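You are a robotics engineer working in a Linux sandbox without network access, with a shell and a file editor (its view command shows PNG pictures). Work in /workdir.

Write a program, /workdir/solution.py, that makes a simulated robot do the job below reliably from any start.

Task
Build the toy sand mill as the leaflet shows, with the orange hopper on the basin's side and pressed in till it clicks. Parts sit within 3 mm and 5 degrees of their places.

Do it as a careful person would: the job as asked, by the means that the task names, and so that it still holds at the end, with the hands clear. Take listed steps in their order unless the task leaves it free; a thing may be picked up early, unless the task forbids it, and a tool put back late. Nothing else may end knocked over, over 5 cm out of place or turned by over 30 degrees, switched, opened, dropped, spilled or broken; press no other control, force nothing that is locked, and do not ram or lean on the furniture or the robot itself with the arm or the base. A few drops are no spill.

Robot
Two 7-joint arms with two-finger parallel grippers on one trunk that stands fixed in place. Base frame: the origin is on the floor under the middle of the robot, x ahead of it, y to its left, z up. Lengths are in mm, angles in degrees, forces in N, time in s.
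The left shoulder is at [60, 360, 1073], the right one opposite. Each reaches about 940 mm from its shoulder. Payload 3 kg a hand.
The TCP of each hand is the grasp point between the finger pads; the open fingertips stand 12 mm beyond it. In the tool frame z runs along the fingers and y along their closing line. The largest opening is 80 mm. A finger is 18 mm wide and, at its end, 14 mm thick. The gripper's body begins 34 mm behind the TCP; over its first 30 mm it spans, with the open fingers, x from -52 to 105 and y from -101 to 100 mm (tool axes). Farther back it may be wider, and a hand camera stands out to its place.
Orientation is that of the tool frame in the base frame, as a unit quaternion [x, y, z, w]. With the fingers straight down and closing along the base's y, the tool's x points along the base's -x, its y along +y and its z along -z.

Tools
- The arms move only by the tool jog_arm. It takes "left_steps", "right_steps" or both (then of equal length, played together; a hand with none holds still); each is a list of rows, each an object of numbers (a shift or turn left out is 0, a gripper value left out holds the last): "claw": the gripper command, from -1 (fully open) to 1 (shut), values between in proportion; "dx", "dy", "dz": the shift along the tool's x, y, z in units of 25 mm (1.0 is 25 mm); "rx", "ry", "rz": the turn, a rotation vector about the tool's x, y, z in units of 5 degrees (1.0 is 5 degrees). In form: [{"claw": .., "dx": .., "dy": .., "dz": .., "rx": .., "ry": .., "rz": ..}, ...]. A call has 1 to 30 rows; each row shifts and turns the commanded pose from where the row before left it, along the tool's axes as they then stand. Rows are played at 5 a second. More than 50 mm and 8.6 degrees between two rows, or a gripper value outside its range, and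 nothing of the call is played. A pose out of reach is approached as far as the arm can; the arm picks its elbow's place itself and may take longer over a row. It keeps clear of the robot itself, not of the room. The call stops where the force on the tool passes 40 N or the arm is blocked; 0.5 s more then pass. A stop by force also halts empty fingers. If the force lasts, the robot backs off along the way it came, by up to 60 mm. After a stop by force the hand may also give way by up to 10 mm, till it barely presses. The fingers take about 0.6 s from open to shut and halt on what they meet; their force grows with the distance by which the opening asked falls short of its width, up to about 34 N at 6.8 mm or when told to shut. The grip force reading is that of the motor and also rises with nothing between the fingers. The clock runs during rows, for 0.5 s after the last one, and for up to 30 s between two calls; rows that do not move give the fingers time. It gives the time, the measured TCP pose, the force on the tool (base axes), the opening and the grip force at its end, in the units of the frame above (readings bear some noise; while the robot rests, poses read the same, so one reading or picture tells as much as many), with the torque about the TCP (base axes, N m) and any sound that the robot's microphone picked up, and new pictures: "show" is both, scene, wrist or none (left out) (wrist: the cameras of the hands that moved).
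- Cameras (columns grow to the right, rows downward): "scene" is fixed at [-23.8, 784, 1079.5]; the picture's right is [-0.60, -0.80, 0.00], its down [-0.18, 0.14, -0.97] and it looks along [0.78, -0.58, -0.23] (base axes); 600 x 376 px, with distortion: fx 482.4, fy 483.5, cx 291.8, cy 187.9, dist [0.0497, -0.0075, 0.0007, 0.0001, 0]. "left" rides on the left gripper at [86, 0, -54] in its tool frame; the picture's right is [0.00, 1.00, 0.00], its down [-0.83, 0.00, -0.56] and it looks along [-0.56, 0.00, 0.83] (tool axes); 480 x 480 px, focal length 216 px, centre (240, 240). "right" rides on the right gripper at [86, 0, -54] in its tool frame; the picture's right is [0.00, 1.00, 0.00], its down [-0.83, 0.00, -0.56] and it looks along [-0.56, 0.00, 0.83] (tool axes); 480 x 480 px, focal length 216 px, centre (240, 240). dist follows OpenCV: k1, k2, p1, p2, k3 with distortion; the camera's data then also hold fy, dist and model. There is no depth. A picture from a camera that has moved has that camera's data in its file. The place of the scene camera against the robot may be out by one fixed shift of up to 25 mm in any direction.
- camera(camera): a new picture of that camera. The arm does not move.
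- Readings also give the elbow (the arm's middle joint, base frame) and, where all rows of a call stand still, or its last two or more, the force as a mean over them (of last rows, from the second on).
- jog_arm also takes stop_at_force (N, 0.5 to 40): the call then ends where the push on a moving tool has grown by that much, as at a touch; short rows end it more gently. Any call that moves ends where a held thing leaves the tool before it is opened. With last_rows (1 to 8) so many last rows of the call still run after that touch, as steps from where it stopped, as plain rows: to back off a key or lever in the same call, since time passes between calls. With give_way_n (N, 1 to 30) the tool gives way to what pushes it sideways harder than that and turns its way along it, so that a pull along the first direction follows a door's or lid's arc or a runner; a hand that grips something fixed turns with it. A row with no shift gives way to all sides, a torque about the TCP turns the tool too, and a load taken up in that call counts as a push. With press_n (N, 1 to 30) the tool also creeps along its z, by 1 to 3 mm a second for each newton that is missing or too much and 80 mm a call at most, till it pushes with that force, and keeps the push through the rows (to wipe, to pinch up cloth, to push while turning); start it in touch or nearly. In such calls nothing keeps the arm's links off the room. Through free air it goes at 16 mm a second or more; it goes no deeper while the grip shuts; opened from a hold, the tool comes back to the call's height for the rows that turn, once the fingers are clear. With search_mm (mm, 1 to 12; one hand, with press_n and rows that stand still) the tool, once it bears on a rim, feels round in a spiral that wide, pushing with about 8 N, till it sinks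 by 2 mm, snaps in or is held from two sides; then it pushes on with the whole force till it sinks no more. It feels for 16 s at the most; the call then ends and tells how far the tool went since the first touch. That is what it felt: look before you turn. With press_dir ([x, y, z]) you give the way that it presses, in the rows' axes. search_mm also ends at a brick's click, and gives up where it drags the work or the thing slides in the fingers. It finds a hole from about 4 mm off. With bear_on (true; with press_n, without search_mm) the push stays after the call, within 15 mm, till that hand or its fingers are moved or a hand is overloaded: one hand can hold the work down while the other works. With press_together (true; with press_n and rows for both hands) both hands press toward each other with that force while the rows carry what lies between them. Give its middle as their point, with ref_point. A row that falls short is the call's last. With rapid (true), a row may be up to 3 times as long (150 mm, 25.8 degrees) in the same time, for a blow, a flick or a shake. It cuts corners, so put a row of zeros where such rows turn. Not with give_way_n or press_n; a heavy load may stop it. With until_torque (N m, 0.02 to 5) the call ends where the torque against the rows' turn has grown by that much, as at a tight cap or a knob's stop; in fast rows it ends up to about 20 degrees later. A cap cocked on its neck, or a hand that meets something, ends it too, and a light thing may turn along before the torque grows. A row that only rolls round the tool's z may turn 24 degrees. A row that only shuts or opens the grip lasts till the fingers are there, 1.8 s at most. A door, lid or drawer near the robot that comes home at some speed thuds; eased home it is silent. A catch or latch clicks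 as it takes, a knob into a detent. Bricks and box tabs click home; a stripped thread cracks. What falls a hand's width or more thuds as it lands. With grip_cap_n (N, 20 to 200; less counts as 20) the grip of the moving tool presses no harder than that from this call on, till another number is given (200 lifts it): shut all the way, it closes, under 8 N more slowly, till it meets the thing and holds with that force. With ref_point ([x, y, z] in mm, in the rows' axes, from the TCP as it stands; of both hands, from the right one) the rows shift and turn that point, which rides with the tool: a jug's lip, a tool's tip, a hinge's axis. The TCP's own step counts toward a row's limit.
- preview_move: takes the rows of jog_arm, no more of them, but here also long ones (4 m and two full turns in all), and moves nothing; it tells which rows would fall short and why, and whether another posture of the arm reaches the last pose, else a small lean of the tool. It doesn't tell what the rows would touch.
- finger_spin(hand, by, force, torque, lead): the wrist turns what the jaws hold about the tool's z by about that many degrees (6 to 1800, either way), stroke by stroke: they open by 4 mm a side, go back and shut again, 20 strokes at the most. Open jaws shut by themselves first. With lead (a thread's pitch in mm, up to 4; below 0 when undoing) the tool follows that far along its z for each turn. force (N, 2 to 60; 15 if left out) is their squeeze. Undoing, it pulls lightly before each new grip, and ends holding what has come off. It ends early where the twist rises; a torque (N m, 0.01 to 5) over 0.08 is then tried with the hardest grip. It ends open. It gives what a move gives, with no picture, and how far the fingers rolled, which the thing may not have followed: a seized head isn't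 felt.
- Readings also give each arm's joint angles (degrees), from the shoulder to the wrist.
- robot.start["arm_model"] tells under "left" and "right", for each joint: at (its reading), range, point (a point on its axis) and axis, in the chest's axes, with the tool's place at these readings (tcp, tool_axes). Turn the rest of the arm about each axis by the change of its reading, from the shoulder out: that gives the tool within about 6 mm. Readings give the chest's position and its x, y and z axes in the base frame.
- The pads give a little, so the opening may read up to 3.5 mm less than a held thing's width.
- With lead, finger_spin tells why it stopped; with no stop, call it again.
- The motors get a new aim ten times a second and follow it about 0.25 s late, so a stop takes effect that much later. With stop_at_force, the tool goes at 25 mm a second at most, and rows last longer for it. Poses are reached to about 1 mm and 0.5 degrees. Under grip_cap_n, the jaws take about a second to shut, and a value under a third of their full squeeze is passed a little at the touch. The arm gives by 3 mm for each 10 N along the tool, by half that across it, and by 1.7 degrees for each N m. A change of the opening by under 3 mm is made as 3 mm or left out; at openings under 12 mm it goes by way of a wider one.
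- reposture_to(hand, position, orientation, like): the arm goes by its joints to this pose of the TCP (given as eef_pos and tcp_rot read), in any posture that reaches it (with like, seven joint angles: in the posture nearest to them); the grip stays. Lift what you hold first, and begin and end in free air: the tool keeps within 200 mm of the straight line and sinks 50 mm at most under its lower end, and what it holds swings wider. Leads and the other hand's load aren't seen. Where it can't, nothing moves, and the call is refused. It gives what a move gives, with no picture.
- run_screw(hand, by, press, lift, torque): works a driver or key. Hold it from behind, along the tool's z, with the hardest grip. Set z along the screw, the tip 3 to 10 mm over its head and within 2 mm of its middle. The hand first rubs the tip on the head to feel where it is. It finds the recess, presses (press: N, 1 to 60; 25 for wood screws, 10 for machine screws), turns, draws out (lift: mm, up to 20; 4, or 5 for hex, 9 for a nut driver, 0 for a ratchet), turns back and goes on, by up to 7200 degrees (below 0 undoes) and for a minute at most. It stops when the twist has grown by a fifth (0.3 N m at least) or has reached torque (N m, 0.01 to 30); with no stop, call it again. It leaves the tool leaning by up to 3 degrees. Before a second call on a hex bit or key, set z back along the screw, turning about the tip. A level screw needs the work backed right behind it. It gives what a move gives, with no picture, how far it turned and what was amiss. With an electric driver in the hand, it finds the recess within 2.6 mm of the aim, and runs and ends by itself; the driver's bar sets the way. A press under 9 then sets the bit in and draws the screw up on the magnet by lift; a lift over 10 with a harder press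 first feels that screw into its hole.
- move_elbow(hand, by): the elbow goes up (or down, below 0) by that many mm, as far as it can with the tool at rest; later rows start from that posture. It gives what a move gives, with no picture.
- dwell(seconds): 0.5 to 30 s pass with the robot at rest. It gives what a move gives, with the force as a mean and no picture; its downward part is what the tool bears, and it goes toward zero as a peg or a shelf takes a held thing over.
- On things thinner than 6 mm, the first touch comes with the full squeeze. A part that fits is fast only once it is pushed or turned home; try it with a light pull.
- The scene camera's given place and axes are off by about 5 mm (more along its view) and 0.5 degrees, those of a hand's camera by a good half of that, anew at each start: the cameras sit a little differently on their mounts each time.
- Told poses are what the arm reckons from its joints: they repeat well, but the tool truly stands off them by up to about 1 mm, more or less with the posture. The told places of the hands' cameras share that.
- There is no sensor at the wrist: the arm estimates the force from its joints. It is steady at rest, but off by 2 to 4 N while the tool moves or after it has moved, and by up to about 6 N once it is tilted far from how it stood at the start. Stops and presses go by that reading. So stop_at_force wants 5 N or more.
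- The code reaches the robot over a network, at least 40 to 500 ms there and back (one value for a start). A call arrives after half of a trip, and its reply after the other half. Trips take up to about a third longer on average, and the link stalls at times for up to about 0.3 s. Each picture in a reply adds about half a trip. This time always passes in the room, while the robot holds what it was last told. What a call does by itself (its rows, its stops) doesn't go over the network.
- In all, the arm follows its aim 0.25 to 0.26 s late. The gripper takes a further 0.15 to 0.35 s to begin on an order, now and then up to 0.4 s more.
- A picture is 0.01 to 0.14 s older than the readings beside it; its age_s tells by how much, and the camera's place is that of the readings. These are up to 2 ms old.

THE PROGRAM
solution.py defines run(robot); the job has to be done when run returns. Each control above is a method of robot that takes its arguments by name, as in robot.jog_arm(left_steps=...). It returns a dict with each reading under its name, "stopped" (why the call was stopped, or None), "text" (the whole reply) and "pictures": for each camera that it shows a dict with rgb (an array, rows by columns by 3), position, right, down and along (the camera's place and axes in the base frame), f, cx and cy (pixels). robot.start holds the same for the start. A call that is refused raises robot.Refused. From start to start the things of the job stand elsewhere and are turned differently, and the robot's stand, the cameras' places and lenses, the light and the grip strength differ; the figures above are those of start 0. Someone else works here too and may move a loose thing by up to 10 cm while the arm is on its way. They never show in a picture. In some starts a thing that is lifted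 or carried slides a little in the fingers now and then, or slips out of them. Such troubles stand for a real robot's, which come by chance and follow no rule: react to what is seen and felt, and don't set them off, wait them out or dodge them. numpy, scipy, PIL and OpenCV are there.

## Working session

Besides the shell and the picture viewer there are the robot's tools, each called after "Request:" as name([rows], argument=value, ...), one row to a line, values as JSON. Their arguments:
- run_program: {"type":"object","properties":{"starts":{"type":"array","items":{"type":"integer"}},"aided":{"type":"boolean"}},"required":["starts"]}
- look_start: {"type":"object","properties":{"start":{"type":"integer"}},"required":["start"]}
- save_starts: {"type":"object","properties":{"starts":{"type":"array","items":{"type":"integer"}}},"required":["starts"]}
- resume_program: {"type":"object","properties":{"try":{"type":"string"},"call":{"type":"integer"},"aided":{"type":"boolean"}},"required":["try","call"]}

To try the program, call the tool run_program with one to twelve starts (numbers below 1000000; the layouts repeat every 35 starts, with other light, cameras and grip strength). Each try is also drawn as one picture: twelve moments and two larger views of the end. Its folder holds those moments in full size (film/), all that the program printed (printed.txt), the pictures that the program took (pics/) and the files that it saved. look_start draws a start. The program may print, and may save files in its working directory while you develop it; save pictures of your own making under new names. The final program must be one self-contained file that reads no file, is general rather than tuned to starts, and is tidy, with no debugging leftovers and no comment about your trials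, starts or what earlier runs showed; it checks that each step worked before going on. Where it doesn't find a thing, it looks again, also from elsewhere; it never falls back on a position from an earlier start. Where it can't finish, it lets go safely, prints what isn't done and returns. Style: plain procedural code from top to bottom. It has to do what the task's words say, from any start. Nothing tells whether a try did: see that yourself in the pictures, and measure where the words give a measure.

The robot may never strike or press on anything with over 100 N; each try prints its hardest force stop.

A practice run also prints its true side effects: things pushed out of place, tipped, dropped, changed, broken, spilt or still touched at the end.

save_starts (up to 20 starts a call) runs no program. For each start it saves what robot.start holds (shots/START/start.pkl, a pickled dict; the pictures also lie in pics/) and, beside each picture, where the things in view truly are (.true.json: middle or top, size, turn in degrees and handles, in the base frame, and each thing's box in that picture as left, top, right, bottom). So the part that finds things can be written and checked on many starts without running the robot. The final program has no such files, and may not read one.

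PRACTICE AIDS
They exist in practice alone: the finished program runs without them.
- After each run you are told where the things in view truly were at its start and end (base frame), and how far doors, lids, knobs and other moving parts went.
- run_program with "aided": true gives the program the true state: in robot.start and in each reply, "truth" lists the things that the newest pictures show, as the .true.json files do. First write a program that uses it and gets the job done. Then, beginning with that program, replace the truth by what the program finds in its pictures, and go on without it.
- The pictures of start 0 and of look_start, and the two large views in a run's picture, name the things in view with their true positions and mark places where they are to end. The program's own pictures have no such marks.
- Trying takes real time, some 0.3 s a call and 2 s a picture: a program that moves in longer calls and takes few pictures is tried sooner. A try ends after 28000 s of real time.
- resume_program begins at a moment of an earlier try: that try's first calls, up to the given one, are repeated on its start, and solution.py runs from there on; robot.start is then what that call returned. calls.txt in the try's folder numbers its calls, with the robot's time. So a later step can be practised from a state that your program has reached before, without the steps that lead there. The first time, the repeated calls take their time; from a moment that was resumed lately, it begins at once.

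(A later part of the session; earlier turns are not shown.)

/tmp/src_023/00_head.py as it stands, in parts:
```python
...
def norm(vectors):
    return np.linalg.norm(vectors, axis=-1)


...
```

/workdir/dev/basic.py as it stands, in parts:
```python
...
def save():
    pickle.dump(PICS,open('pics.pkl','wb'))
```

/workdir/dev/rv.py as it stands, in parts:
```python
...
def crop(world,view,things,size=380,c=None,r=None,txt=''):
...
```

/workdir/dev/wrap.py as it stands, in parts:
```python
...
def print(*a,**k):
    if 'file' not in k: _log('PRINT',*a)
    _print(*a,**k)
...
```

View /workdir/runs/024_start207/film.png

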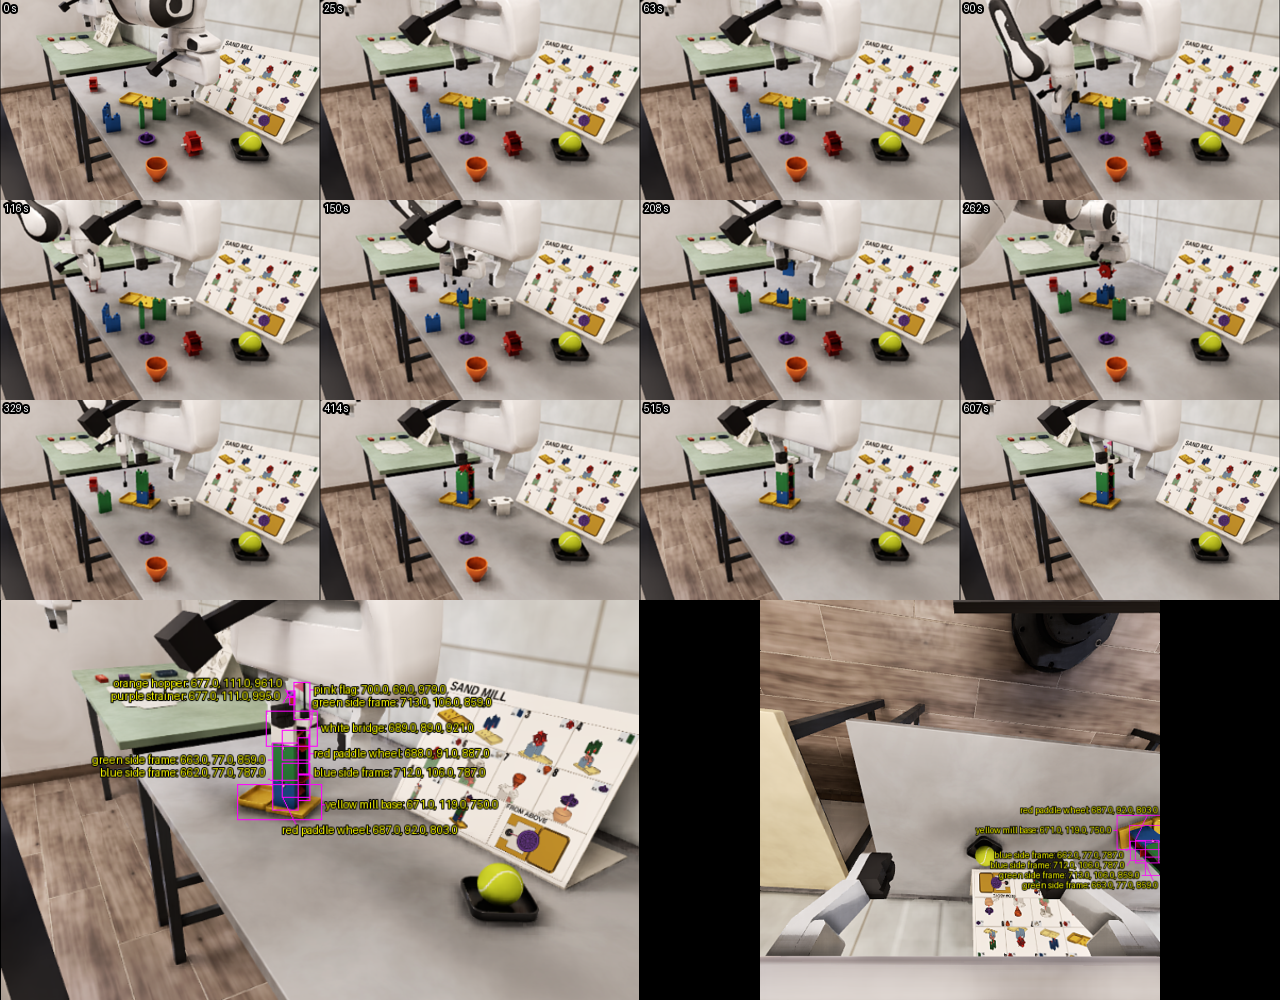

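```bash
cd /workdir && cat > dev/ends.py <<'E'
import sys,numpy as np
# line: start | base x y z yaw | kind x y z yaw | ...
W={'b':[(0,29,37),(0,-29,37)],'g':[(0,29,109),(0,-29,109)],'w':[(0,0,53.3),(0,0,137.3)],'B':[(-3,0,171.5)],'s':[(22,0,245.5)],'f':[(-26,0,229.5)],'h':[(22,0,211.5)]}
for line in sys.stdin:
    p=[q.split() for q in line.split('|')]
    if len(p)<3: continue
    x,y,z,a=map(float,p[1]); c,s=np.cos(np.radians(a)),np.sin(np.radians(a)); worst=(0,'');wa=(0,'')
    for k,*v in p[2:]:
        X,Y,Z,A=map(float,v); l=np.array([c*(X-x)+s*(Y-y)+31.5,-s*(X-x)+c*(Y-y),Z-z])
        worst=max(worst,(round(min(np.linalg.norm(l-w) for w in W[k]),1),k))
        m={'b':180,'g':180,'w':180,'B':360,'f':360}.get(k)
        if m: wa=max(wa,(abs((A-a+m/2)%m-m/2),k))
    print(p[0][0],len(p)-2,'parts; worst mm',worst,'worst deg',wa)
E
python3 dev/ends.py <<'E'
200|676 125 748 -77|b 697 162 785 -77|b 641 149 785 -76|w 670 156 801 -77|g 641 149 857 104|g 697 162 857 103|w 670 155 885 -77|B 669 158 919 -77|s 674 133 993 0|f 663 180 977 -77|h 675 133 959 0
201|710 55 750 6|b 682 23 787 6|b 676 81 787 -174|w 679 52 803 -174|g 682 23 859 -174|g 676 81 859 6|w 679 52 887 -174|B 676 52 922 6|s 701 54 996 0|f 653 49 980 7|h 701 54 962 0
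202|771 -165 747 167|b 808 -144 784 167|b 795 -200 784 -13|w 802 -172 884 166|g 795 -200 856 -14|g 809 -143 856 -14|w 801 -171 800 166|B 805 -172 918 166|s 781 -167 992 0|f 828 -178 976 167|h 781 -166 958 0
203|746 -42 749 17|b 725 -79 786 17|b 708 -24 786 18|w 717 -52 802 -163|g 708 -24 858 18|g 725 -79 858 18|w 716 -51 886 -162|B 714 -52 920 18|s 738 -45 995 0|f 693 -60 978 18|h 738 -45 961 0
204|607 260 745 -25|b 566 247 782 155|b 591 300 782 -25|w 579 273 798 155|g 567 247 854 -25|g 591 300 854 155|w 579 273 882 155|B 576 275 917 -25|s 599 265 991 0|f 555 284 975 -25|h 599 264 957 0
205|550 185 757 -76|b 514 209 794 -76|b 571 223 794 -76|w 542 215 894 -76|g 514 209 866 -76|g 571 223 866 104|w 542 216 810 104|B 542 219 929 -76|s 547 195 1003 0|f 536 241 987 -76|h 548 194 969 0
206|559 179 754 -6|b 525 153 791 174|b 531 211 791 173|w 528 182 891 173|g 531 211 863 -6|g 524 153 863 173|w 528 183 807 174|B 525 182 925 -7|s 550 179 999 0|f 502 185 983 -6|h 549 179 965 0
207|671 119 750 120|b 662 77 787 120|b 712 106 787 120|w 688 91 887 120|g 713 106 859 -60|g 663 77 859 120|w 687 92 803 -60|B 689 89 921 120|s 677 111 995 0|f 700 69 979 120|h 677 111 961 0
208|578 6 748 -143|b 586 48 785 37|b 621 2 785 37|w 604 25 885 38|g 621 2 857 -143|g 586 48 857 37|w 604 25 801 -143|B 606 27 919 -142|s 586 11 994 0|f 624 41 977 -141|h 586 11 960 0
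209|794 268 744 -19|b 774 306 781 -19|b 755 251 781 -19|w 764 279 797 -20|g 755 251 853 -19|g 774 306 853 -19|w 765 278 881 -19|B 761 280 916 -19|s 785 272 990 0|f 740 287 974 -20|h 785 271 956 0
210|809 331 750 -61|b 769 344 787 119|b 820 372 787 -61|w 794 358 803 119|g 770 344 859 119|g 820 372 859 -61|w 795 357 887 -62|B 794 361 921 -62|s 806 339 995 0|f 783 381 979 -61|h 806 339 961 0
211|790 181 752 -1|b 758 152 789 179|b 759 210 789 179|w 758 181 889 -1|g 758 152 861 179|g 759 210 861 179|w 758 180 805 -1|B 756 181 923 -1|s 780 180 998 0|f 732 181 981 -2|h 781 181 964 0
E
ls runs/024_start207/pics | sed -n 1,30p | tr '\n' ' '; sed -n 40,75p runs/024_start207/calls.txt | tr '\n' ';'
```

```text
200 10 parts; worst mm (np.float64(1.8), 'h') worst deg (1.0, 'g')
201 10 parts; worst mm (np.float64(0.8), 'B') worst deg (1.0, 'f')
202 10 parts; worst mm (np.float64(1.4), 'h') worst deg (1.0, 'w')
203 10 parts; worst mm (np.float64(2.4), 'f') worst deg (1.0, 'w')
204 10 parts; worst mm (np.float64(1.3), 's') worst deg (0.0, 'w')
205 10 parts; worst mm (np.float64(1.2), 's') worst deg (0.0, 'w')
206 10 parts; worst mm (np.float64(1.2), 's') worst deg (1.0, 'w')
207 10 parts; worst mm (np.float64(1.5), 'w') worst deg (0.0, 'w')
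208 10 parts; worst mm (np.float64(1.0), 's') worst deg (2.0, 'f')
209 10 parts; worst mm (np.float64(1.0), 's') worst deg (1.0, 'w')
210 10 parts; worst mm (np.float64(2.0), 'w') worst deg (1.0, 'w')
211 10 parts; worst mm (np.float64(1.7), 'w') worst deg (1.0, 'f')
000_left.json 000_left.png 000_right.json 000_right.png 000_scene.json 000_scene.png 009_left.json 009_left.png 014_left.json 014_left.png 021_right.json 021_right.png 026_right.json 026_right.png 030_right.json 030_right.png 035_right.json 035_right.png 041_left.json 041_left.png 047_left.json 047_left.png 052_left.json 052_left.png 055_left.json 055_left.png 066_left.json 066_left.png 070_left.json 070_left.png 40 86.0 s reposture_to;41 86.1 s camera;42 89.8 s jog_arm;43 89.9 s camera;44 92.1 s jog_arm;45 93.3 s jog_arm;46 94.3 s jog_arm;47 94.8 s jog_arm;48 96.0 s jog_arm;49 98.8 s jog_arm;50 101.6 s jog_arm;51 102.8 s reposture_to;52 102.9 s camera;53 103.8 s jog_arm;54 107.1 s jog_arm;55 107.2 s camera;56 108.1 s jog_arm;57 111.5 s jog_arm;58 111.6 s camera;59 116.3 s jog_arm;60 120.7 s jog_arm;61 124.8 s jog_arm;62 126.2 s reposture_to;63 126.2 s camera;64 129.9 s jog_arm;65 130.0 s camera;66 131.7 s jog_arm;67 132.9 s jog_arm;68 133.9 s jog_arm;69 137.1 s jog_arm;70 138.2 s reposture_to;71 138.3 s camera;72 141.2 s jog_arm;73 141.3 s camera;74 142.8 s jog_arm;75 145.2 s jog_arm;
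```

Request:
run_program(starts=[212,213,214,215,216,217,218,219,220,221,222,223])

```text
start 212: the program ran to its end; ended at 638 s after 311 calls; force stops 0; side effects: none; picture: runs/025_start212/film.png
truly, at the start (base frame, mm): yellow mill base middle [501.0, 454.0, 747.0], turned -161.0 degrees; blue side frame middle [768.0, 443.0, 770.0], turned -159.0 degrees; blue side frame middle [777.0, 361.0, 770.0], turned -53.0 degrees; red paddle wheel middle [676.0, 676.0, 769.0], turned 24.0 degrees; green side frame middle [718.0, 344.0, 782.0], turned -12.0 degrees; green side frame middle [807.0, -146.0, 782.0], turned 111.0 degrees; red paddle wheel middle [690.0, -102.0, 769.0], turned -37.0 degrees; white bridge middle [471.0, 299.0, 761.0], turned 82.0 degrees; purple strainer middle [855.0, 228.0, 752.0], turned -170.0 degrees; pink flag middle [653.0, 550.0, 778.0], turned 37.0 degrees; orange hopper middle [690.0, 180.0, 762.0], turned -6.0 degrees; tennis ball middle [782.0, 72.0, 772.0], turned 69.0 degrees; black trinket dish middle [782.0, 72.0, 745.0], turned -111.0 degrees
truly, at the end (base frame, mm): yellow mill base middle [501.0, 454.0, 747.0], turned -161.0 degrees; blue side frame middle [541.0, 437.0, 784.0], turned -161.0 degrees; blue side frame middle [521.0, 491.0, 784.0], turned 19.0 degrees; red paddle wheel middle [530.0, 464.0, 801.0], turned 19.0 degrees; green side frame middle [541.0, 437.0, 856.0], turned 19.0 degrees; green side frame middle [522.0, 491.0, 856.0], turned -161.0 degrees; red paddle wheel middle [532.0, 465.0, 885.0], turned 20.0 degrees; white bridge middle [534.0, 465.0, 919.0], turned -160.0 degrees; purple strainer middle [511.0, 457.0, 993.0], turned -174.0 degrees; pink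 flag middle [556.0, 472.0, 977.0], turned -161.0 degrees; orange hopper middle [511.0, 456.0, 959.0], turned -8.0 degrees

start 213: the program ran to its end; ended at 954 s after 403 calls; force stops 0; side effects: none; picture: runs/025_start213/film.png
truly, at the start (base frame, mm): yellow mill base middle [697.0, 174.0, 762.0], turned 15.0 degrees; blue side frame middle [717.0, 461.0, 785.0], turned -52.0 degrees; blue side frame middle [839.0, 295.0, 785.0], turned -26.0 degrees; red paddle wheel middle [592.0, 486.0, 783.0], turned -84.0 degrees; green side frame middle [574.0, 273.0, 797.0], turned 28.0 degrees; green side frame middle [571.0, 110.0, 797.0], turned 17.0 degrees; red paddle wheel middle [676.0, -203.0, 783.0], turned 11.0 degrees; white bridge middle [487.0, 420.0, 776.0], turned -180.0 degrees; purple strainer middle [773.0, 75.0, 767.0], turned -101.0 degrees; pink flag middle [632.0, 343.0, 793.0], turned 147.0 degrees; orange hopper middle [867.0, 90.0, 777.0], turned 87.0 degrees; tennis ball middle [896.0, -76.0, 787.0], turned 93.0 degrees
truly, at the end (base frame, mm): yellow mill base middle [697.0, 173.0, 762.0], turned 15.0 degrees; blue side frame middle [660.0, 192.0, 799.0], turned 15.0 degrees; blue side frame middle [675.0, 136.0, 799.0], turned 15.0 degrees; red paddle wheel middle [668.0, 164.0, 815.0], turned -165.0 degrees; green side frame middle [675.0, 136.0, 871.0], turned 15.0 degrees; green side frame middle [660.0, 192.0, 871.0], turned 15.0 degrees; red paddle wheel middle [667.0, 165.0, 899.0], turned 14.0 degrees; white bridge middle [664.0, 164.0, 934.0], turned 15.0 degrees; purple strainer middle [688.0, 170.0, 1008.0], turned -163.0 degrees; pink flag middle [641.0, 158.0, 992.0], turned 16.0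 degrees; orange hopper middle [688.0, 170.0, 974.0], turned 38.0 degrees
Setback: the blue frame does not sit right

start 214: the program ran to its end; ended at 553 s after 295 calls; force stops 0; side effects: none; picture: runs/025_start214/film.png
truly, at the start (base frame, mm): yellow mill base middle [552.0, 130.0, 744.0], turned 76.0 degrees; blue side frame middle [461.0, 365.0, 767.0], turned -110.0 degrees; blue side frame middle [670.0, 264.0, 767.0], turned 15.0 degrees; red paddle wheel middle [634.0, 524.0, 765.0], turned 135.0 degrees; green side frame middle [563.0, -227.0, 779.0], turned -67.0 degrees; green side frame middle [814.0, 16.0, 779.0], turned -92.0 degrees; red paddle wheel middle [683.0, -29.0, 765.0], turned -41.0 degrees; white bridge middle [743.0, 103.0, 757.0], turned 23.0 degrees; purple strainer middle [514.0, -93.0, 748.0], turned 135.0 degrees; pink flag middle [526.0, 306.0, 774.0], turned -81.0 degrees; orange hopper middle [739.0, -132.0, 758.0], turned 80.0 degrees; tennis ball middle [835.0, -292.0, 768.0], turned 94.0 degrees
truly, at the end (base frame, mm): yellow mill base middle [550.0, 131.0, 744.0], turned 76.0 degrees; blue side frame middle [571.0, 94.0, 781.0], turned 76.0 degrees; blue side frame middle [514.0, 108.0, 781.0], turned 77.0 degrees; red paddle wheel middle [543.0, 101.0, 797.0], turned 76.0 degrees; green side frame middle [515.0, 108.0, 853.0], turned -103.0 degrees; green side frame middle [571.0, 94.0, 853.0], turned 77.0 degrees; red paddle wheel middle [543.0, 101.0, 881.0], turned -104.0 degrees; white bridge middle [543.0, 98.0, 915.0], turned 77.0 degrees; purple strainer middle [549.0, 123.0, 990.0], turned 136.0 degrees; pink flag middle [538.0, 76.0, 973.0], turned 76.0 degrees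; orange hopper middle [549.0, 123.0, 956.0], turned 80.0 degrees

start 215: the program ran to its end; ended at 587 s after 301 calls; force stops 0; side effects: none; picture: runs/025_start215/film.png
truly, at the start (base frame, mm): yellow mill base middle [632.0, 116.0, 752.0], turned -169.0 degrees; blue side frame middle [652.0, 273.0, 775.0], turned -166.0 degrees; blue side frame middle [499.0, 184.0, 775.0], turned -114.0 degrees; red paddle wheel middle [589.0, 375.0, 773.0], turned 134.0 degrees; green side frame middle [518.0, -276.0, 787.0], turned 27.0 degrees; green side frame middle [495.0, 110.0, 787.0], turned 57.0 degrees; red paddle wheel middle [605.0, -158.0, 773.0], turned -79.0 degrees; white bridge middle [796.0, 299.0, 766.0], turned -57.0 degrees; purple strainer middle [622.0, -39.0, 757.0], turned -32.0 degrees; pink flag middle [676.0, 416.0, 783.0], turned 64.0 degrees; orange hopper middle [797.0, 67.0, 767.0], turned 55.0 degrees; tennis ball middle [913.0, -144.0, 777.0], turned 89.0 degrees; black trinket dish middle [913.0, -144.0, 750.0], turned -91.0 degrees
truly, at the end (base frame, mm): yellow mill base middle [632.0, 117.0, 752.0], turned -169.0 degrees; blue side frame middle [669.0, 94.0, 789.0], turned -169.0 degrees; blue side frame middle [657.0, 151.0, 789.0], turned -169.0 degrees; red paddle wheel middle [663.0, 123.0, 805.0], turned 11.0 degrees; green side frame middle [657.0, 151.0, 861.0], turned 12.0 degrees; green side frame middle [669.0, 94.0, 861.0], turned 12.0 degrees; red paddle wheel middle [663.0, 123.0, 889.0], turned -168.0 degrees; white bridge middle [666.0, 123.0, 924.0], turned -168.0 degrees; purple strainer middle [642.0, 118.0, 998.0], turned -36.0 degrees; pink flag middle [688.0, 127.0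, 982.0], turned -167.0 degrees; orange hopper middle [642.0, 118.0, 964.0], turned 46.0 degrees

start 216: the program ran to its end; ended at 576 s after 302 calls; force stops 0; side effects: none; picture: runs/025_start216/film.png
truly, at the start (base frame, mm): yellow mill base middle [580.0, 29.0, 762.0], turned -178.0 degrees; blue side frame middle [455.0, -117.0, 785.0], turned -105.0 degrees; blue side frame middle [615.0, 341.0, 785.0], turned 5.0 degrees; red paddle wheel middle [484.0, 269.0, 783.0], turned 157.0 degrees; green side frame middle [519.0, -164.0, 797.0], turned -137.0 degrees; green side frame middle [801.0, 153.0, 797.0], turned 62.0 degrees; red paddle wheel middle [482.0, -312.0, 783.0], turned 50.0 degrees; white bridge middle [628.0, 182.0, 776.0], turned -18.0 degrees; purple strainer middle [750.0, 40.0, 767.0], turned 125.0 degrees; pink flag middle [720.0, 198.0, 793.0], turned -70.0 degrees; orange hopper middle [593.0, -382.0, 777.0], turned -31.0 degrees; tennis ball middle [756.0, -263.0, 787.0], turned 127.0 degrees; black trinket dish middle [756.0, -263.0, 760.0], turned -53.0 degrees
truly, at the end (base frame, mm): yellow mill base middle [579.0, 29.0, 762.0], turned -178.0 degrees; blue side frame middle [610.0, 59.0, 799.0], turned -179.0 degrees; blue side frame middle [612.0, 0.0, 799.0], turned 1.0 degrees; red paddle wheel middle [611.0, 29.0, 815.0], turned -178.0 degrees; green side frame middle [611.0, 58.0, 871.0], turned -178.0 degrees; green side frame middle [613.0, 0.0, 871.0], turned 2.0 degrees; red paddle wheel middle [611.0, 30.0, 899.0], turned -178.0 degrees; white bridge middle [615.0, 30.0, 934.0], turned -178.0 degrees; purple strainer middle [590.0, 28.0, 1008.0], turned 128.0 degrees; pink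 flag middle [638.0, 30.0, 992.0], turned -177.0 degrees; orange hopper middle [590.0, 29.0, 974.0], turned -31.0 degrees

start 217: the program ran to its end; ended at 588 s after 302 calls; force stops 0; side effects: none; picture: runs/025_start217/film.png
truly, at the start (base frame, mm): yellow mill base middle [613.0, -103.0, 758.0], turned -160.0 degrees; blue side frame middle [573.0, 250.0, 781.0], turned 3.0 degrees; blue side frame middle [645.0, 211.0, 781.0], turned 175.0 degrees; red paddle wheel middle [449.0, 208.0, 779.0], turned 29.0 degrees; green side frame middle [506.0, -251.0, 793.0], turned 148.0 degrees; green side frame middle [572.0, -390.0, 793.0], turned 46.0 degrees; red paddle wheel middle [456.0, -1.0, 779.0], turned -169.0 degrees; white bridge middle [538.0, 365.0, 771.0], turned -67.0 degrees; purple strainer middle [447.0, -118.0, 762.0], turned 172.0 degrees; pink flag middle [605.0, 110.0, 788.0], turned -161.0 degrees; orange hopper middle [788.0, -143.0, 772.0], turned -121.0 degrees; sand mill leaflet middle [957.0, 85.0, 878.0], turned -86.0 degrees
truly, at the end (base frame, mm): yellow mill base middle [612.0, -103.0, 758.0], turned -160.0 degrees; blue side frame middle [632.0, -65.0, 795.0], turned -160.0 degrees; blue side frame middle [652.0, -120.0, 795.0], turned -160.0 degrees; red paddle wheel middle [643.0, -93.0, 895.0], turned 20.0 degrees; green side frame middle [652.0, -120.0, 867.0], turned -161.0 degrees; green side frame middle [632.0, -65.0, 867.0], turned 20.0 degrees; red paddle wheel middle [642.0, -93.0, 811.0], turned -160.0 degrees; white bridge middle [645.0, -91.0, 929.0], turned -160.0 degrees; purple strainer middle [621.0, -101.0, 1003.0], turned 161.0 degrees; pink flag middle [667.0,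 -83.0, 987.0], turned -161.0 degrees; orange hopper middle [622.0, -100.0, 969.0], turned -129.0 degrees
Setback: the white bridge slipped out of the fingers

start 218: the program ran to its end; ended at 643 s after 299 calls; force stops 0; side effects: none; picture: runs/025_start218/film.png
truly, at the start (base frame, mm): yellow mill base middle [675.0, 139.0, 747.0], turned -24.0 degrees; blue side frame middle [573.0, 406.0, 770.0], turned 0.0 degrees; blue side frame middle [502.0, 277.0, 770.0], turned -145.0 degrees; red paddle wheel middle [625.0, 488.0, 768.0], turned -6.0 degrees; green side frame middle [698.0, -318.0, 782.0], turned 101.0 degrees; green side frame middle [772.0, -24.0, 782.0], turned 151.0 degrees; red paddle wheel middle [601.0, -282.0, 768.0], turned -89.0 degrees; white bridge middle [775.0, 371.0, 761.0], turned -97.0 degrees; purple strainer middle [834.0, 81.0, 752.0], turned -83.0 degrees; pink flag middle [553.0, 350.0, 778.0], turned -132.0 degrees; orange hopper middle [769.0, -267.0, 762.0], turned -3.0 degrees
truly, at the end (base frame, mm): yellow mill base middle [675.0, 139.0, 747.0], turned -24.0 degrees; blue side frame middle [635.0, 126.0, 784.0], turned 156.0 degrees; blue side frame middle [658.0, 179.0, 784.0], turned 156.0 degrees; red paddle wheel middle [647.0, 152.0, 800.0], turned -24.0 degrees; green side frame middle [635.0, 126.0, 856.0], turned 156.0 degrees; green side frame middle [659.0, 179.0, 856.0], turned 156.0 degrees; red paddle wheel middle [647.0, 153.0, 884.0], turned -24.0 degrees; white bridge middle [645.0, 154.0, 919.0], turned -24.0 degrees; purple strainer middle [668.0, 143.0, 993.0], turned -72.0 degrees; pink flag middle [623.0, 162.0, 977.0], turned -25.0 degrees; orange hopper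 middle [668.0, 144.0, 959.0], turned 2.0 degrees

start 219: the program ran to its end; ended at 728 s after 316 calls; force stops 0; side effects: none; picture: runs/025_start219/film.png
truly, at the start (base frame, mm): yellow mill base middle [725.0, 141.0, 749.0], turned 170.0 degrees; blue side frame middle [616.0, 273.0, 772.0], turned 54.0 degrees; blue side frame middle [491.0, 112.0, 772.0], turned 167.0 degrees; red paddle wheel middle [719.0, 413.0, 770.0], turned 158.0 degrees; green side frame middle [684.0, -293.0, 784.0], turned -1.0 degrees; green side frame middle [735.0, -125.0, 784.0], turned -49.0 degrees; red paddle wheel middle [593.0, 4.0, 770.0], turned 87.0 degrees; white bridge middle [733.0, 270.0, 762.0], turned -177.0 degrees; purple strainer middle [765.0, -4.0, 753.0], turned 14.0 degrees; pink flag middle [842.0, 519.0, 779.0], turned 56.0 degrees; orange hopper middle [518.0, -210.0, 763.0], turned -176.0 degrees; tennis ball middle [864.0, -270.0, 773.0], turned 102.0 degrees; black trinket dish middle [864.0, -270.0, 746.0], turned -78.0 degrees
truly, at the end (base frame, mm): yellow mill base middle [725.0, 141.0, 749.0], turned 170.0 degrees; blue side frame middle [751.0, 107.0, 786.0], turned -10.0 degrees; blue side frame middle [761.0, 164.0, 786.0], turned 170.0 degrees; red paddle wheel middle [756.0, 136.0, 802.0], turned 170.0 degrees; green side frame middle [751.0, 107.0, 858.0], turned -10.0 degrees; green side frame middle [761.0, 163.0, 858.0], turned -10.0 degrees; red paddle wheel middle [756.0, 135.0, 886.0], turned -10.0 degrees; white bridge middle [759.0, 135.0, 920.0], turned 170.0 degrees; purple strainer middle [734.0, 139.0, 994.0], turned 9.0 degrees; pink flag middle [782.0, 130.0, 978.0], turned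 170.0 degrees; orange hopper middle [735.0, 139.0, 960.0], turned -154.0 degrees

start 220: the program ran to its end; ended at 587 s after 324 calls; force stops 0; side effects: none; picture: runs/025_start220/film.png
truly, at the start (base frame, mm): yellow mill base middle [705.0, -38.0, 753.0], turned 1.0 degrees; blue side frame middle [876.0, 368.0, 776.0], turned -144.0 degrees; blue side frame middle [726.0, 76.0, 776.0], turned -15.0 degrees; red paddle wheel middle [612.0, 349.0, 775.0], turned -96.0 degrees; green side frame middle [520.0, -432.0, 788.0], turned -66.0 degrees; green side frame middle [669.0, -238.0, 788.0], turned -21.0 degrees; red paddle wheel middle [566.0, -182.0, 775.0], turned 126.0 degrees; white bridge middle [790.0, 213.0, 767.0], turned -61.0 degrees; purple strainer middle [506.0, -292.0, 758.0], turned -7.0 degrees; pink flag middle [842.0, 42.0, 784.0], turned -2.0 degrees; orange hopper middle [775.0, -188.0, 768.0], turned -142.0 degrees; tennis ball middle [714.0, -337.0, 778.0], turned 95.0 degrees; black trinket dish middle [714.0, -337.0, 751.0], turned -85.0 degrees
truly, at the end (base frame, mm): yellow mill base middle [706.0, -37.0, 753.0], turned 1.0 degrees; blue side frame middle [675.0, -66.0, 790.0], turned -180.0 degrees; blue side frame middle [674.0, -8.0, 790.0], turned 1.0 degrees; red paddle wheel middle [675.0, -37.0, 806.0], turned -179.0 degrees; green side frame middle [675.0, -8.0, 862.0], turned 1.0 degrees; green side frame middle [676.0, -66.0, 862.0], turned 1.0 degrees; red paddle wheel middle [676.0, -37.0, 890.0], turned 1.0 degrees; white bridge middle [672.0, -37.0, 925.0], turned 1.0 degrees; purple strainer middle [697.0, -36.0, 999.0], turned -7.0 degrees; pink flag middle [649.0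, -37.0, 983.0], turned 2.0 degrees; orange hopper middle [697.0, -36.0, 965.0], turned -142.0 degrees

start 221: the program ran to its end; ended at 538 s after 297 calls; force stops 0; side effects: none; picture: runs/025_start221/film.png
truly, at the start (base frame, mm): yellow mill base middle [535.0, 166.0, 749.0], turned 90.0 degrees; blue side frame middle [487.0, 307.0, 772.0], turned 1.0 degrees; blue side frame middle [678.0, 182.0, 772.0], turned -96.0 degrees; red paddle wheel middle [513.0, 517.0, 770.0], turned 42.0 degrees; green side frame middle [508.0, 10.0, 784.0], turned -136.0 degrees; green side frame middle [629.0, 291.0, 784.0], turned 159.0 degrees; red paddle wheel middle [626.0, -136.0, 770.0], turned -171.0 degrees; white bridge middle [676.0, 575.0, 763.0], turned -122.0 degrees; purple strainer middle [770.0, 215.0, 754.0], turned 1.0 degrees; pink flag middle [708.0, 471.0, 780.0], turned 128.0 degrees; orange hopper middle [525.0, -121.0, 764.0], turned 151.0 degrees; tennis ball middle [778.0, 18.0, 774.0], turned 63.0 degrees
truly, at the end (base frame, mm): yellow mill base middle [533.0, 167.0, 749.0], turned 90.0 degrees; blue side frame middle [504.0, 135.0, 786.0], turned -90.0 degrees; blue side frame middle [562.0, 135.0, 786.0], turned -90.0 degrees; red paddle wheel middle [533.0, 135.0, 802.0], turned 91.0 degrees; green side frame middle [562.0, 136.0, 858.0], turned -90.0 degrees; green side frame middle [504.0, 136.0, 858.0], turned 91.0 degrees; red paddle wheel middle [532.0, 135.0, 886.0], turned -90.0 degrees; white bridge middle [533.0, 133.0, 921.0], turned 90.0 degrees; purple strainer middle [533.0, 158.0, 995.0], turned 1.0 degrees; pink flag middle [533.0, 110.0, 979.0], turned 91.0 degrees; orange hopper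 middle [533.0, 158.0, 961.0], turned 150.0 degrees

start 222: the program ran to its end; ended at 604 s after 303 calls; force stops 0; side effects: none; picture: runs/025_start222/film.png
truly, at the start (base frame, mm): yellow mill base middle [624.0, 189.0, 746.0], turned 117.0 degrees; blue side frame middle [494.0, 58.0, 769.0], turned -126.0 degrees; blue side frame middle [475.0, 152.0, 769.0], turned 4.0 degrees; red paddle wheel middle [671.0, 523.0, 768.0], turned -58.0 degrees; green side frame middle [680.0, 34.0, 781.0], turned -164.0 degrees; green side frame middle [665.0, -186.0, 781.0], turned -36.0 degrees; red paddle wheel middle [764.0, -56.0, 768.0], turned 17.0 degrees; white bridge middle [523.0, 337.0, 760.0], turned 94.0 degrees; purple strainer middle [589.0, -270.0, 751.0], turned -74.0 degrees; pink flag middle [496.0, 455.0, 777.0], turned -116.0 degrees; orange hopper middle [802.0, 106.0, 761.0], turned -145.0 degrees; tennis ball middle [860.0, -190.0, 771.0], turned 75.0 degrees; black trinket dish middle [860.0, -190.0, 744.0], turned -105.0 degrees
truly, at the end (base frame, mm): yellow mill base middle [623.0, 190.0, 746.0], turned 116.0 degrees; blue side frame middle [663.0, 174.0, 783.0], turned 116.0 degrees; blue side frame middle [612.0, 148.0, 783.0], turned -64.0 degrees; red paddle wheel middle [637.0, 162.0, 799.0], turned -63.0 degrees; green side frame middle [612.0, 149.0, 855.0], turned 116.0 degrees; green side frame middle [664.0, 174.0, 855.0], turned 116.0 degrees; red paddle wheel middle [638.0, 162.0, 883.0], turned 116.0 degrees; white bridge middle [639.0, 158.0, 918.0], turned 116.0 degrees; purple strainer middle [629.0, 182.0, 992.0], turned -81.0 degrees; pink flag middle [650.0, 138.0, 976.0],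 turned 116.0 degrees; orange hopper middle [628.0, 181.0, 958.0], turned -148.0 degrees

start 223: the program ran to its end; ended at 540 s after 292 calls; force stops 0; side effects: none; picture: runs/025_start223/film.png
truly, at the start (base frame, mm): yellow mill base middle [756.0, 373.0, 757.0], turned -73.0 degrees; blue side frame middle [573.0, 420.0, 780.0], turned 139.0 degrees; blue side frame middle [741.0, 89.0, 780.0], turned 20.0 degrees; red paddle wheel middle [447.0, 317.0, 778.0], turned -86.0 degrees; green side frame middle [669.0, -74.0, 792.0], turned 90.0 degrees; green side frame middle [687.0, 31.0, 792.0], turned -142.0 degrees; red paddle wheel middle [573.0, -27.0, 778.0], turned -168.0 degrees; white bridge middle [575.0, 107.0, 770.0], turned 65.0 degrees; purple strainer middle [790.0, -335.0, 761.0], turned 61.0 degrees; pink flag middle [563.0, 251.0, 787.0], turned 1.0 degrees; orange hopper middle [846.0, 51.0, 771.0], turned -103.0 degrees; tennis ball middle [836.0, -94.0, 781.0], turned 84.0 degrees; black trinket dish middle [836.0, -94.0, 754.0], turned -96.0 degrees
truly, at the end (base frame, mm): yellow mill base middle [756.0, 373.0, 757.0], turned -73.0 degrees; blue side frame middle [774.0, 412.0, 794.0], turned 107.0 degrees; blue side frame middle [719.0, 395.0, 794.0], turned 107.0 degrees; red paddle wheel middle [747.0, 403.0, 810.0], turned 108.0 degrees; green side frame middle [719.0, 394.0, 866.0], turned 107.0 degrees; green side frame middle [775.0, 412.0, 866.0], turned -72.0 degrees; red paddle wheel middle [747.0, 402.0, 894.0], turned 107.0 degrees; white bridge middle [746.0, 406.0, 928.0], turned -72.0 degrees; purple strainer middle [754.0, 382.0, 1003.0], turned 61.0 degrees; pink flag middle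 [739.0, 428.0, 986.0], turned -74.0 degrees; orange hopper middle [754.0, 382.0, 969.0], turned -109.0 degrees
```

```bash
cd /workdir && sed -i 's/round(min(np.linalg.norm(l-w) for w in W\[k\]),1)/round(float(min(np.linalg.norm(l-w) for w in W[k])),1)/' dev/ends.py && python3 dev/ends.py <<'E'
212|501 454 747 -161|b 541 437 784 -161|b 521 491 784 19|w 530 464 801 19|g 541 437 856 19|g 522 491 856 -161|w 532 465 885 20|B 534 465 919 -160|s 511 457 993 0|f 556 472 977 -161|h 511 456 959 0
213|697 173 762 15|b 660 192 799 15|b 675 136 799 15|w 668 164 815 -165|g 675 136 871 15|g 660 192 871 15|w 667 165 899 14|B 664 164 934 15|s 688 170 1008 0|f 641 158 992 16|h 688 170 974 0
214|550 131 744 76|b 571 94 781 76|b 514 108 781 77|w 543 101 797 76|g 515 108 853 -103|g 571 94 853 77|w 543 101 881 -104|B 543 98 915 77|s 549 123 990 0|f 538 76 973 76|h 549 123 956 0
215|632 117 752 -169|b 669 94 789 -169|b 657 151 789 -169|w 663 123 805 11|g 657 151 861 12|g 669 94 861 12|w 663 123 889 -168|B 666 123 924 -168|s 642 118 998 0|f 688 127 982 -167|h 642 118 964 0
216|579 29 762 -178|b 610 59 799 -179|b 612 0 799 1|w 611 29 815 -178|g 611 58 871 -178|g 613 0 871 2|w 611 30 899 -178|B 615 30 934 -178|s 590 28 1008 0|f 638 30 992 -177|h 590 29 974 0
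217|612 -103 758 -160|b 632 -65 795 -160|b 652 -120 795 -160|w 643 -93 895 20|g 652 -120 867 -161|g 632 -65 867 20|w 642 -93 811 -160|B 645 -91 929 -160|s 621 -101 1003 0|f 667 -83 987 -161|h 622 -100 969 0
218|675 139 747 -24|b 635 126 784 156|b 658 179 784 156|w 647 152 800 -24|g 635 126 856 156|g 659 179 856 156|w 647 153 884 -24|B 645 154 919 -24|s 668 143 993 0|f 623 162 977 -25|h 668 144 959 0
219|725 141 749 170|b 751 107 786 -10|b 761 164 786 170|w 756 136 802 170|g 751 107 858 -10|g 761 163 858 -10|w 756 135 886 -10|B 759 135 920 170|s 734 139 994 0|f 782 130 978 170|h 735 139 960 0
220|706 -37 753 1|b 675 -66 790 -180|b 674 -8 790 1|w 675 -37 806 -179|g 675 -8 862 1|g 676 -66 862 1|w 676 -37 890 1|B 672 -37 925 1|s 697 -36 999 0|f 649 -37 983 2|h 697 -36 965 0
221|533 167 749 90|b 504 135 786 -90|b 562 135 786 -90|w 533 135 802 91|g 562 136 858 -90|g 504 136 858 91|w 532 135 886 -90|B 533 133 921 90|s 533 158 995 0|f 533 110 979 91|h 533 158 961 0
222|623 190 746 116|b 663 174 783 116|b 612 148 783 -64|w 637 162 799 -63|g 612 149 855 116|g 664 174 855 116|w 638 162 883 116|B 639 158 918 116|s 629 182 992 0|f 650 138 976 116|h 628 181 958 0
223|756 373 757 -73|b 774 412 794 107|b 719 395 794 107|w 747 403 810 108|g 719 394 866 107|g 775 412 866 -72|w 747 402 894 107|B 746 406 928 -72|s 754 382 1003 0|f 739 428 986 -74|h 754 382 969 0
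E
ls runs/025_start213/pics/*.png | xargs -n1 basename | tr '\n' ' '
```

```text
212 10 parts; worst mm (1.6, 'w') worst deg (1.0, 'w')
213 10 parts; worst mm (1.7, 'w') worst deg (1.0, 'w')
214 10 parts; worst mm (2.1, 'f') worst deg (1.0, 'g')
215 10 parts; worst mm (1.2, 's') worst deg (2.0, 'f')
216 10 parts; worst mm (2.1, 's') worst deg (1.0, 'f')
217 10 parts; worst mm (1.6, 'w') worst deg (1.0, 'g')
218 10 parts; worst mm (2.1, 'h') worst deg (1.0, 'f')
219 10 parts; worst mm (1.2, 'f') worst deg (0.0, 'w')
220 10 parts; worst mm (1.6, 'w') worst deg (1.0, 'f')
221 10 parts; worst mm (1.2, 'w') worst deg (1.0, 'w')
222 10 parts; worst mm (2.0, 's') worst deg (1.0, 'w')
223 10 parts; worst mm (1.2, 'w') worst deg (1.0, 'w')
000_left.png 000_right.png 000_scene.png 009_left.png 014_left.png 022_right.png 027_right.png 031_right.png 040_right.png 050_left.png 055_left.png 065_left.png 067_left.png 074_left.png 076_left.png 080_left.png 083_left.png 088_left.png 091_left.png 097_left.png 099_left.png 104_left.png 106_left.png 108_left.png 113_left.png 115_left.png 117_left.png 123_left.png 127_left.png 131_left.png 135_left.png 139_left.png 146_left.png 149_left.png 154_left.png 161_left.png 163_left.png 169_left.png 174_left.png 185_right.png 187_right.png 192_right.png 194_right.png 199_right.png 201_right.png 203_right.png 208_right.png 210_right.png 212_right.png 217_right.png 221_right.png 228_left.png 231_left.png 237_left.png 239_left.png 243_left.png 246_left.png 249_left.png 251_left.png 259_left.png 264_left.png 267_left.png 270_left.png 275_left.png 277_left.png 280_left.png 283_left.png 288_left.png 290_left.png 295_left.png 297_left.png 301_left.png 304_left.png 313_right.png 316_right.png 323_right.png 325_right.png 328_right.png 331_right.png 340_left.png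 342_left.png 351_left.png 353_left.png 356_left.png 359_left.png 367_left.png 370_left.png 375_left.png 377_left.png 384_left.png 394_right.png 396_right.png 405_right.png 407_right.png 411_right.png 414_right.png 423_left.png 431_left.png 433_left.png 436_left.png 439_left.png 442_left.png 446_left.png 449_left.png 
```

View /workdir/runs/025_start213/film.png

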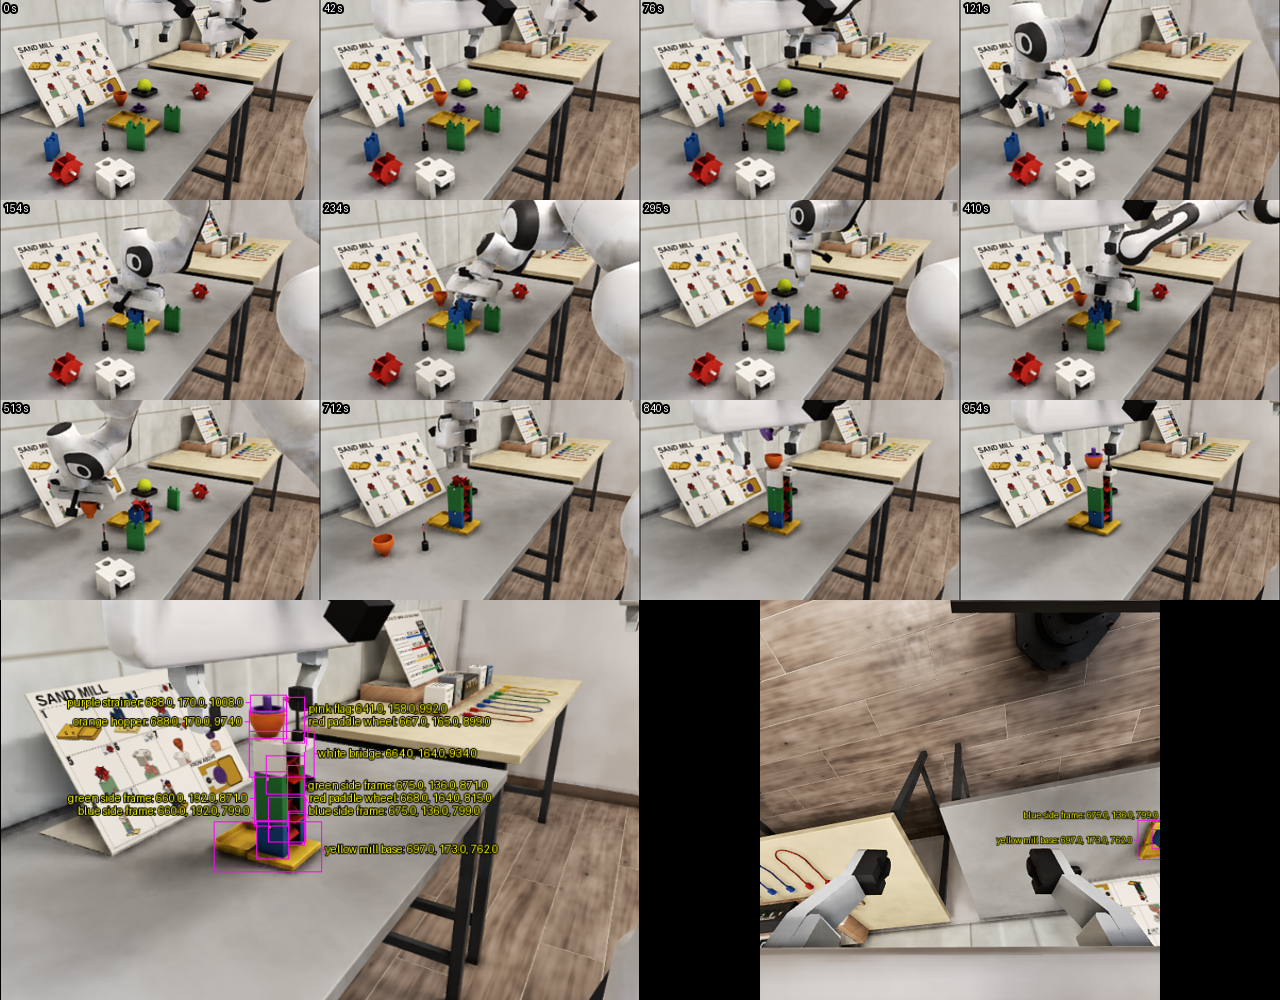

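```bash
cd /workdir && python3 - <<'E'
from PIL import Image, ImageDraw
ids=[108,113,115,117,123,127,131,161]
m=Image.new('RGB',(4*360,2*360))
for k,i in enumerate(ids):
    im=Image.open(f'runs/025_start213/pics/{i:03d}_left.png').crop((120,100,360,340)).resize((360,360),Image.LANCZOS)
    ImageDraw.Draw(im).text((4,4),str(i),fill=(255,0,255)); m.paste(im,(k%4*360,k//4*360))
m.save('pics/m213.png')
E
```

```text
(no output)
```

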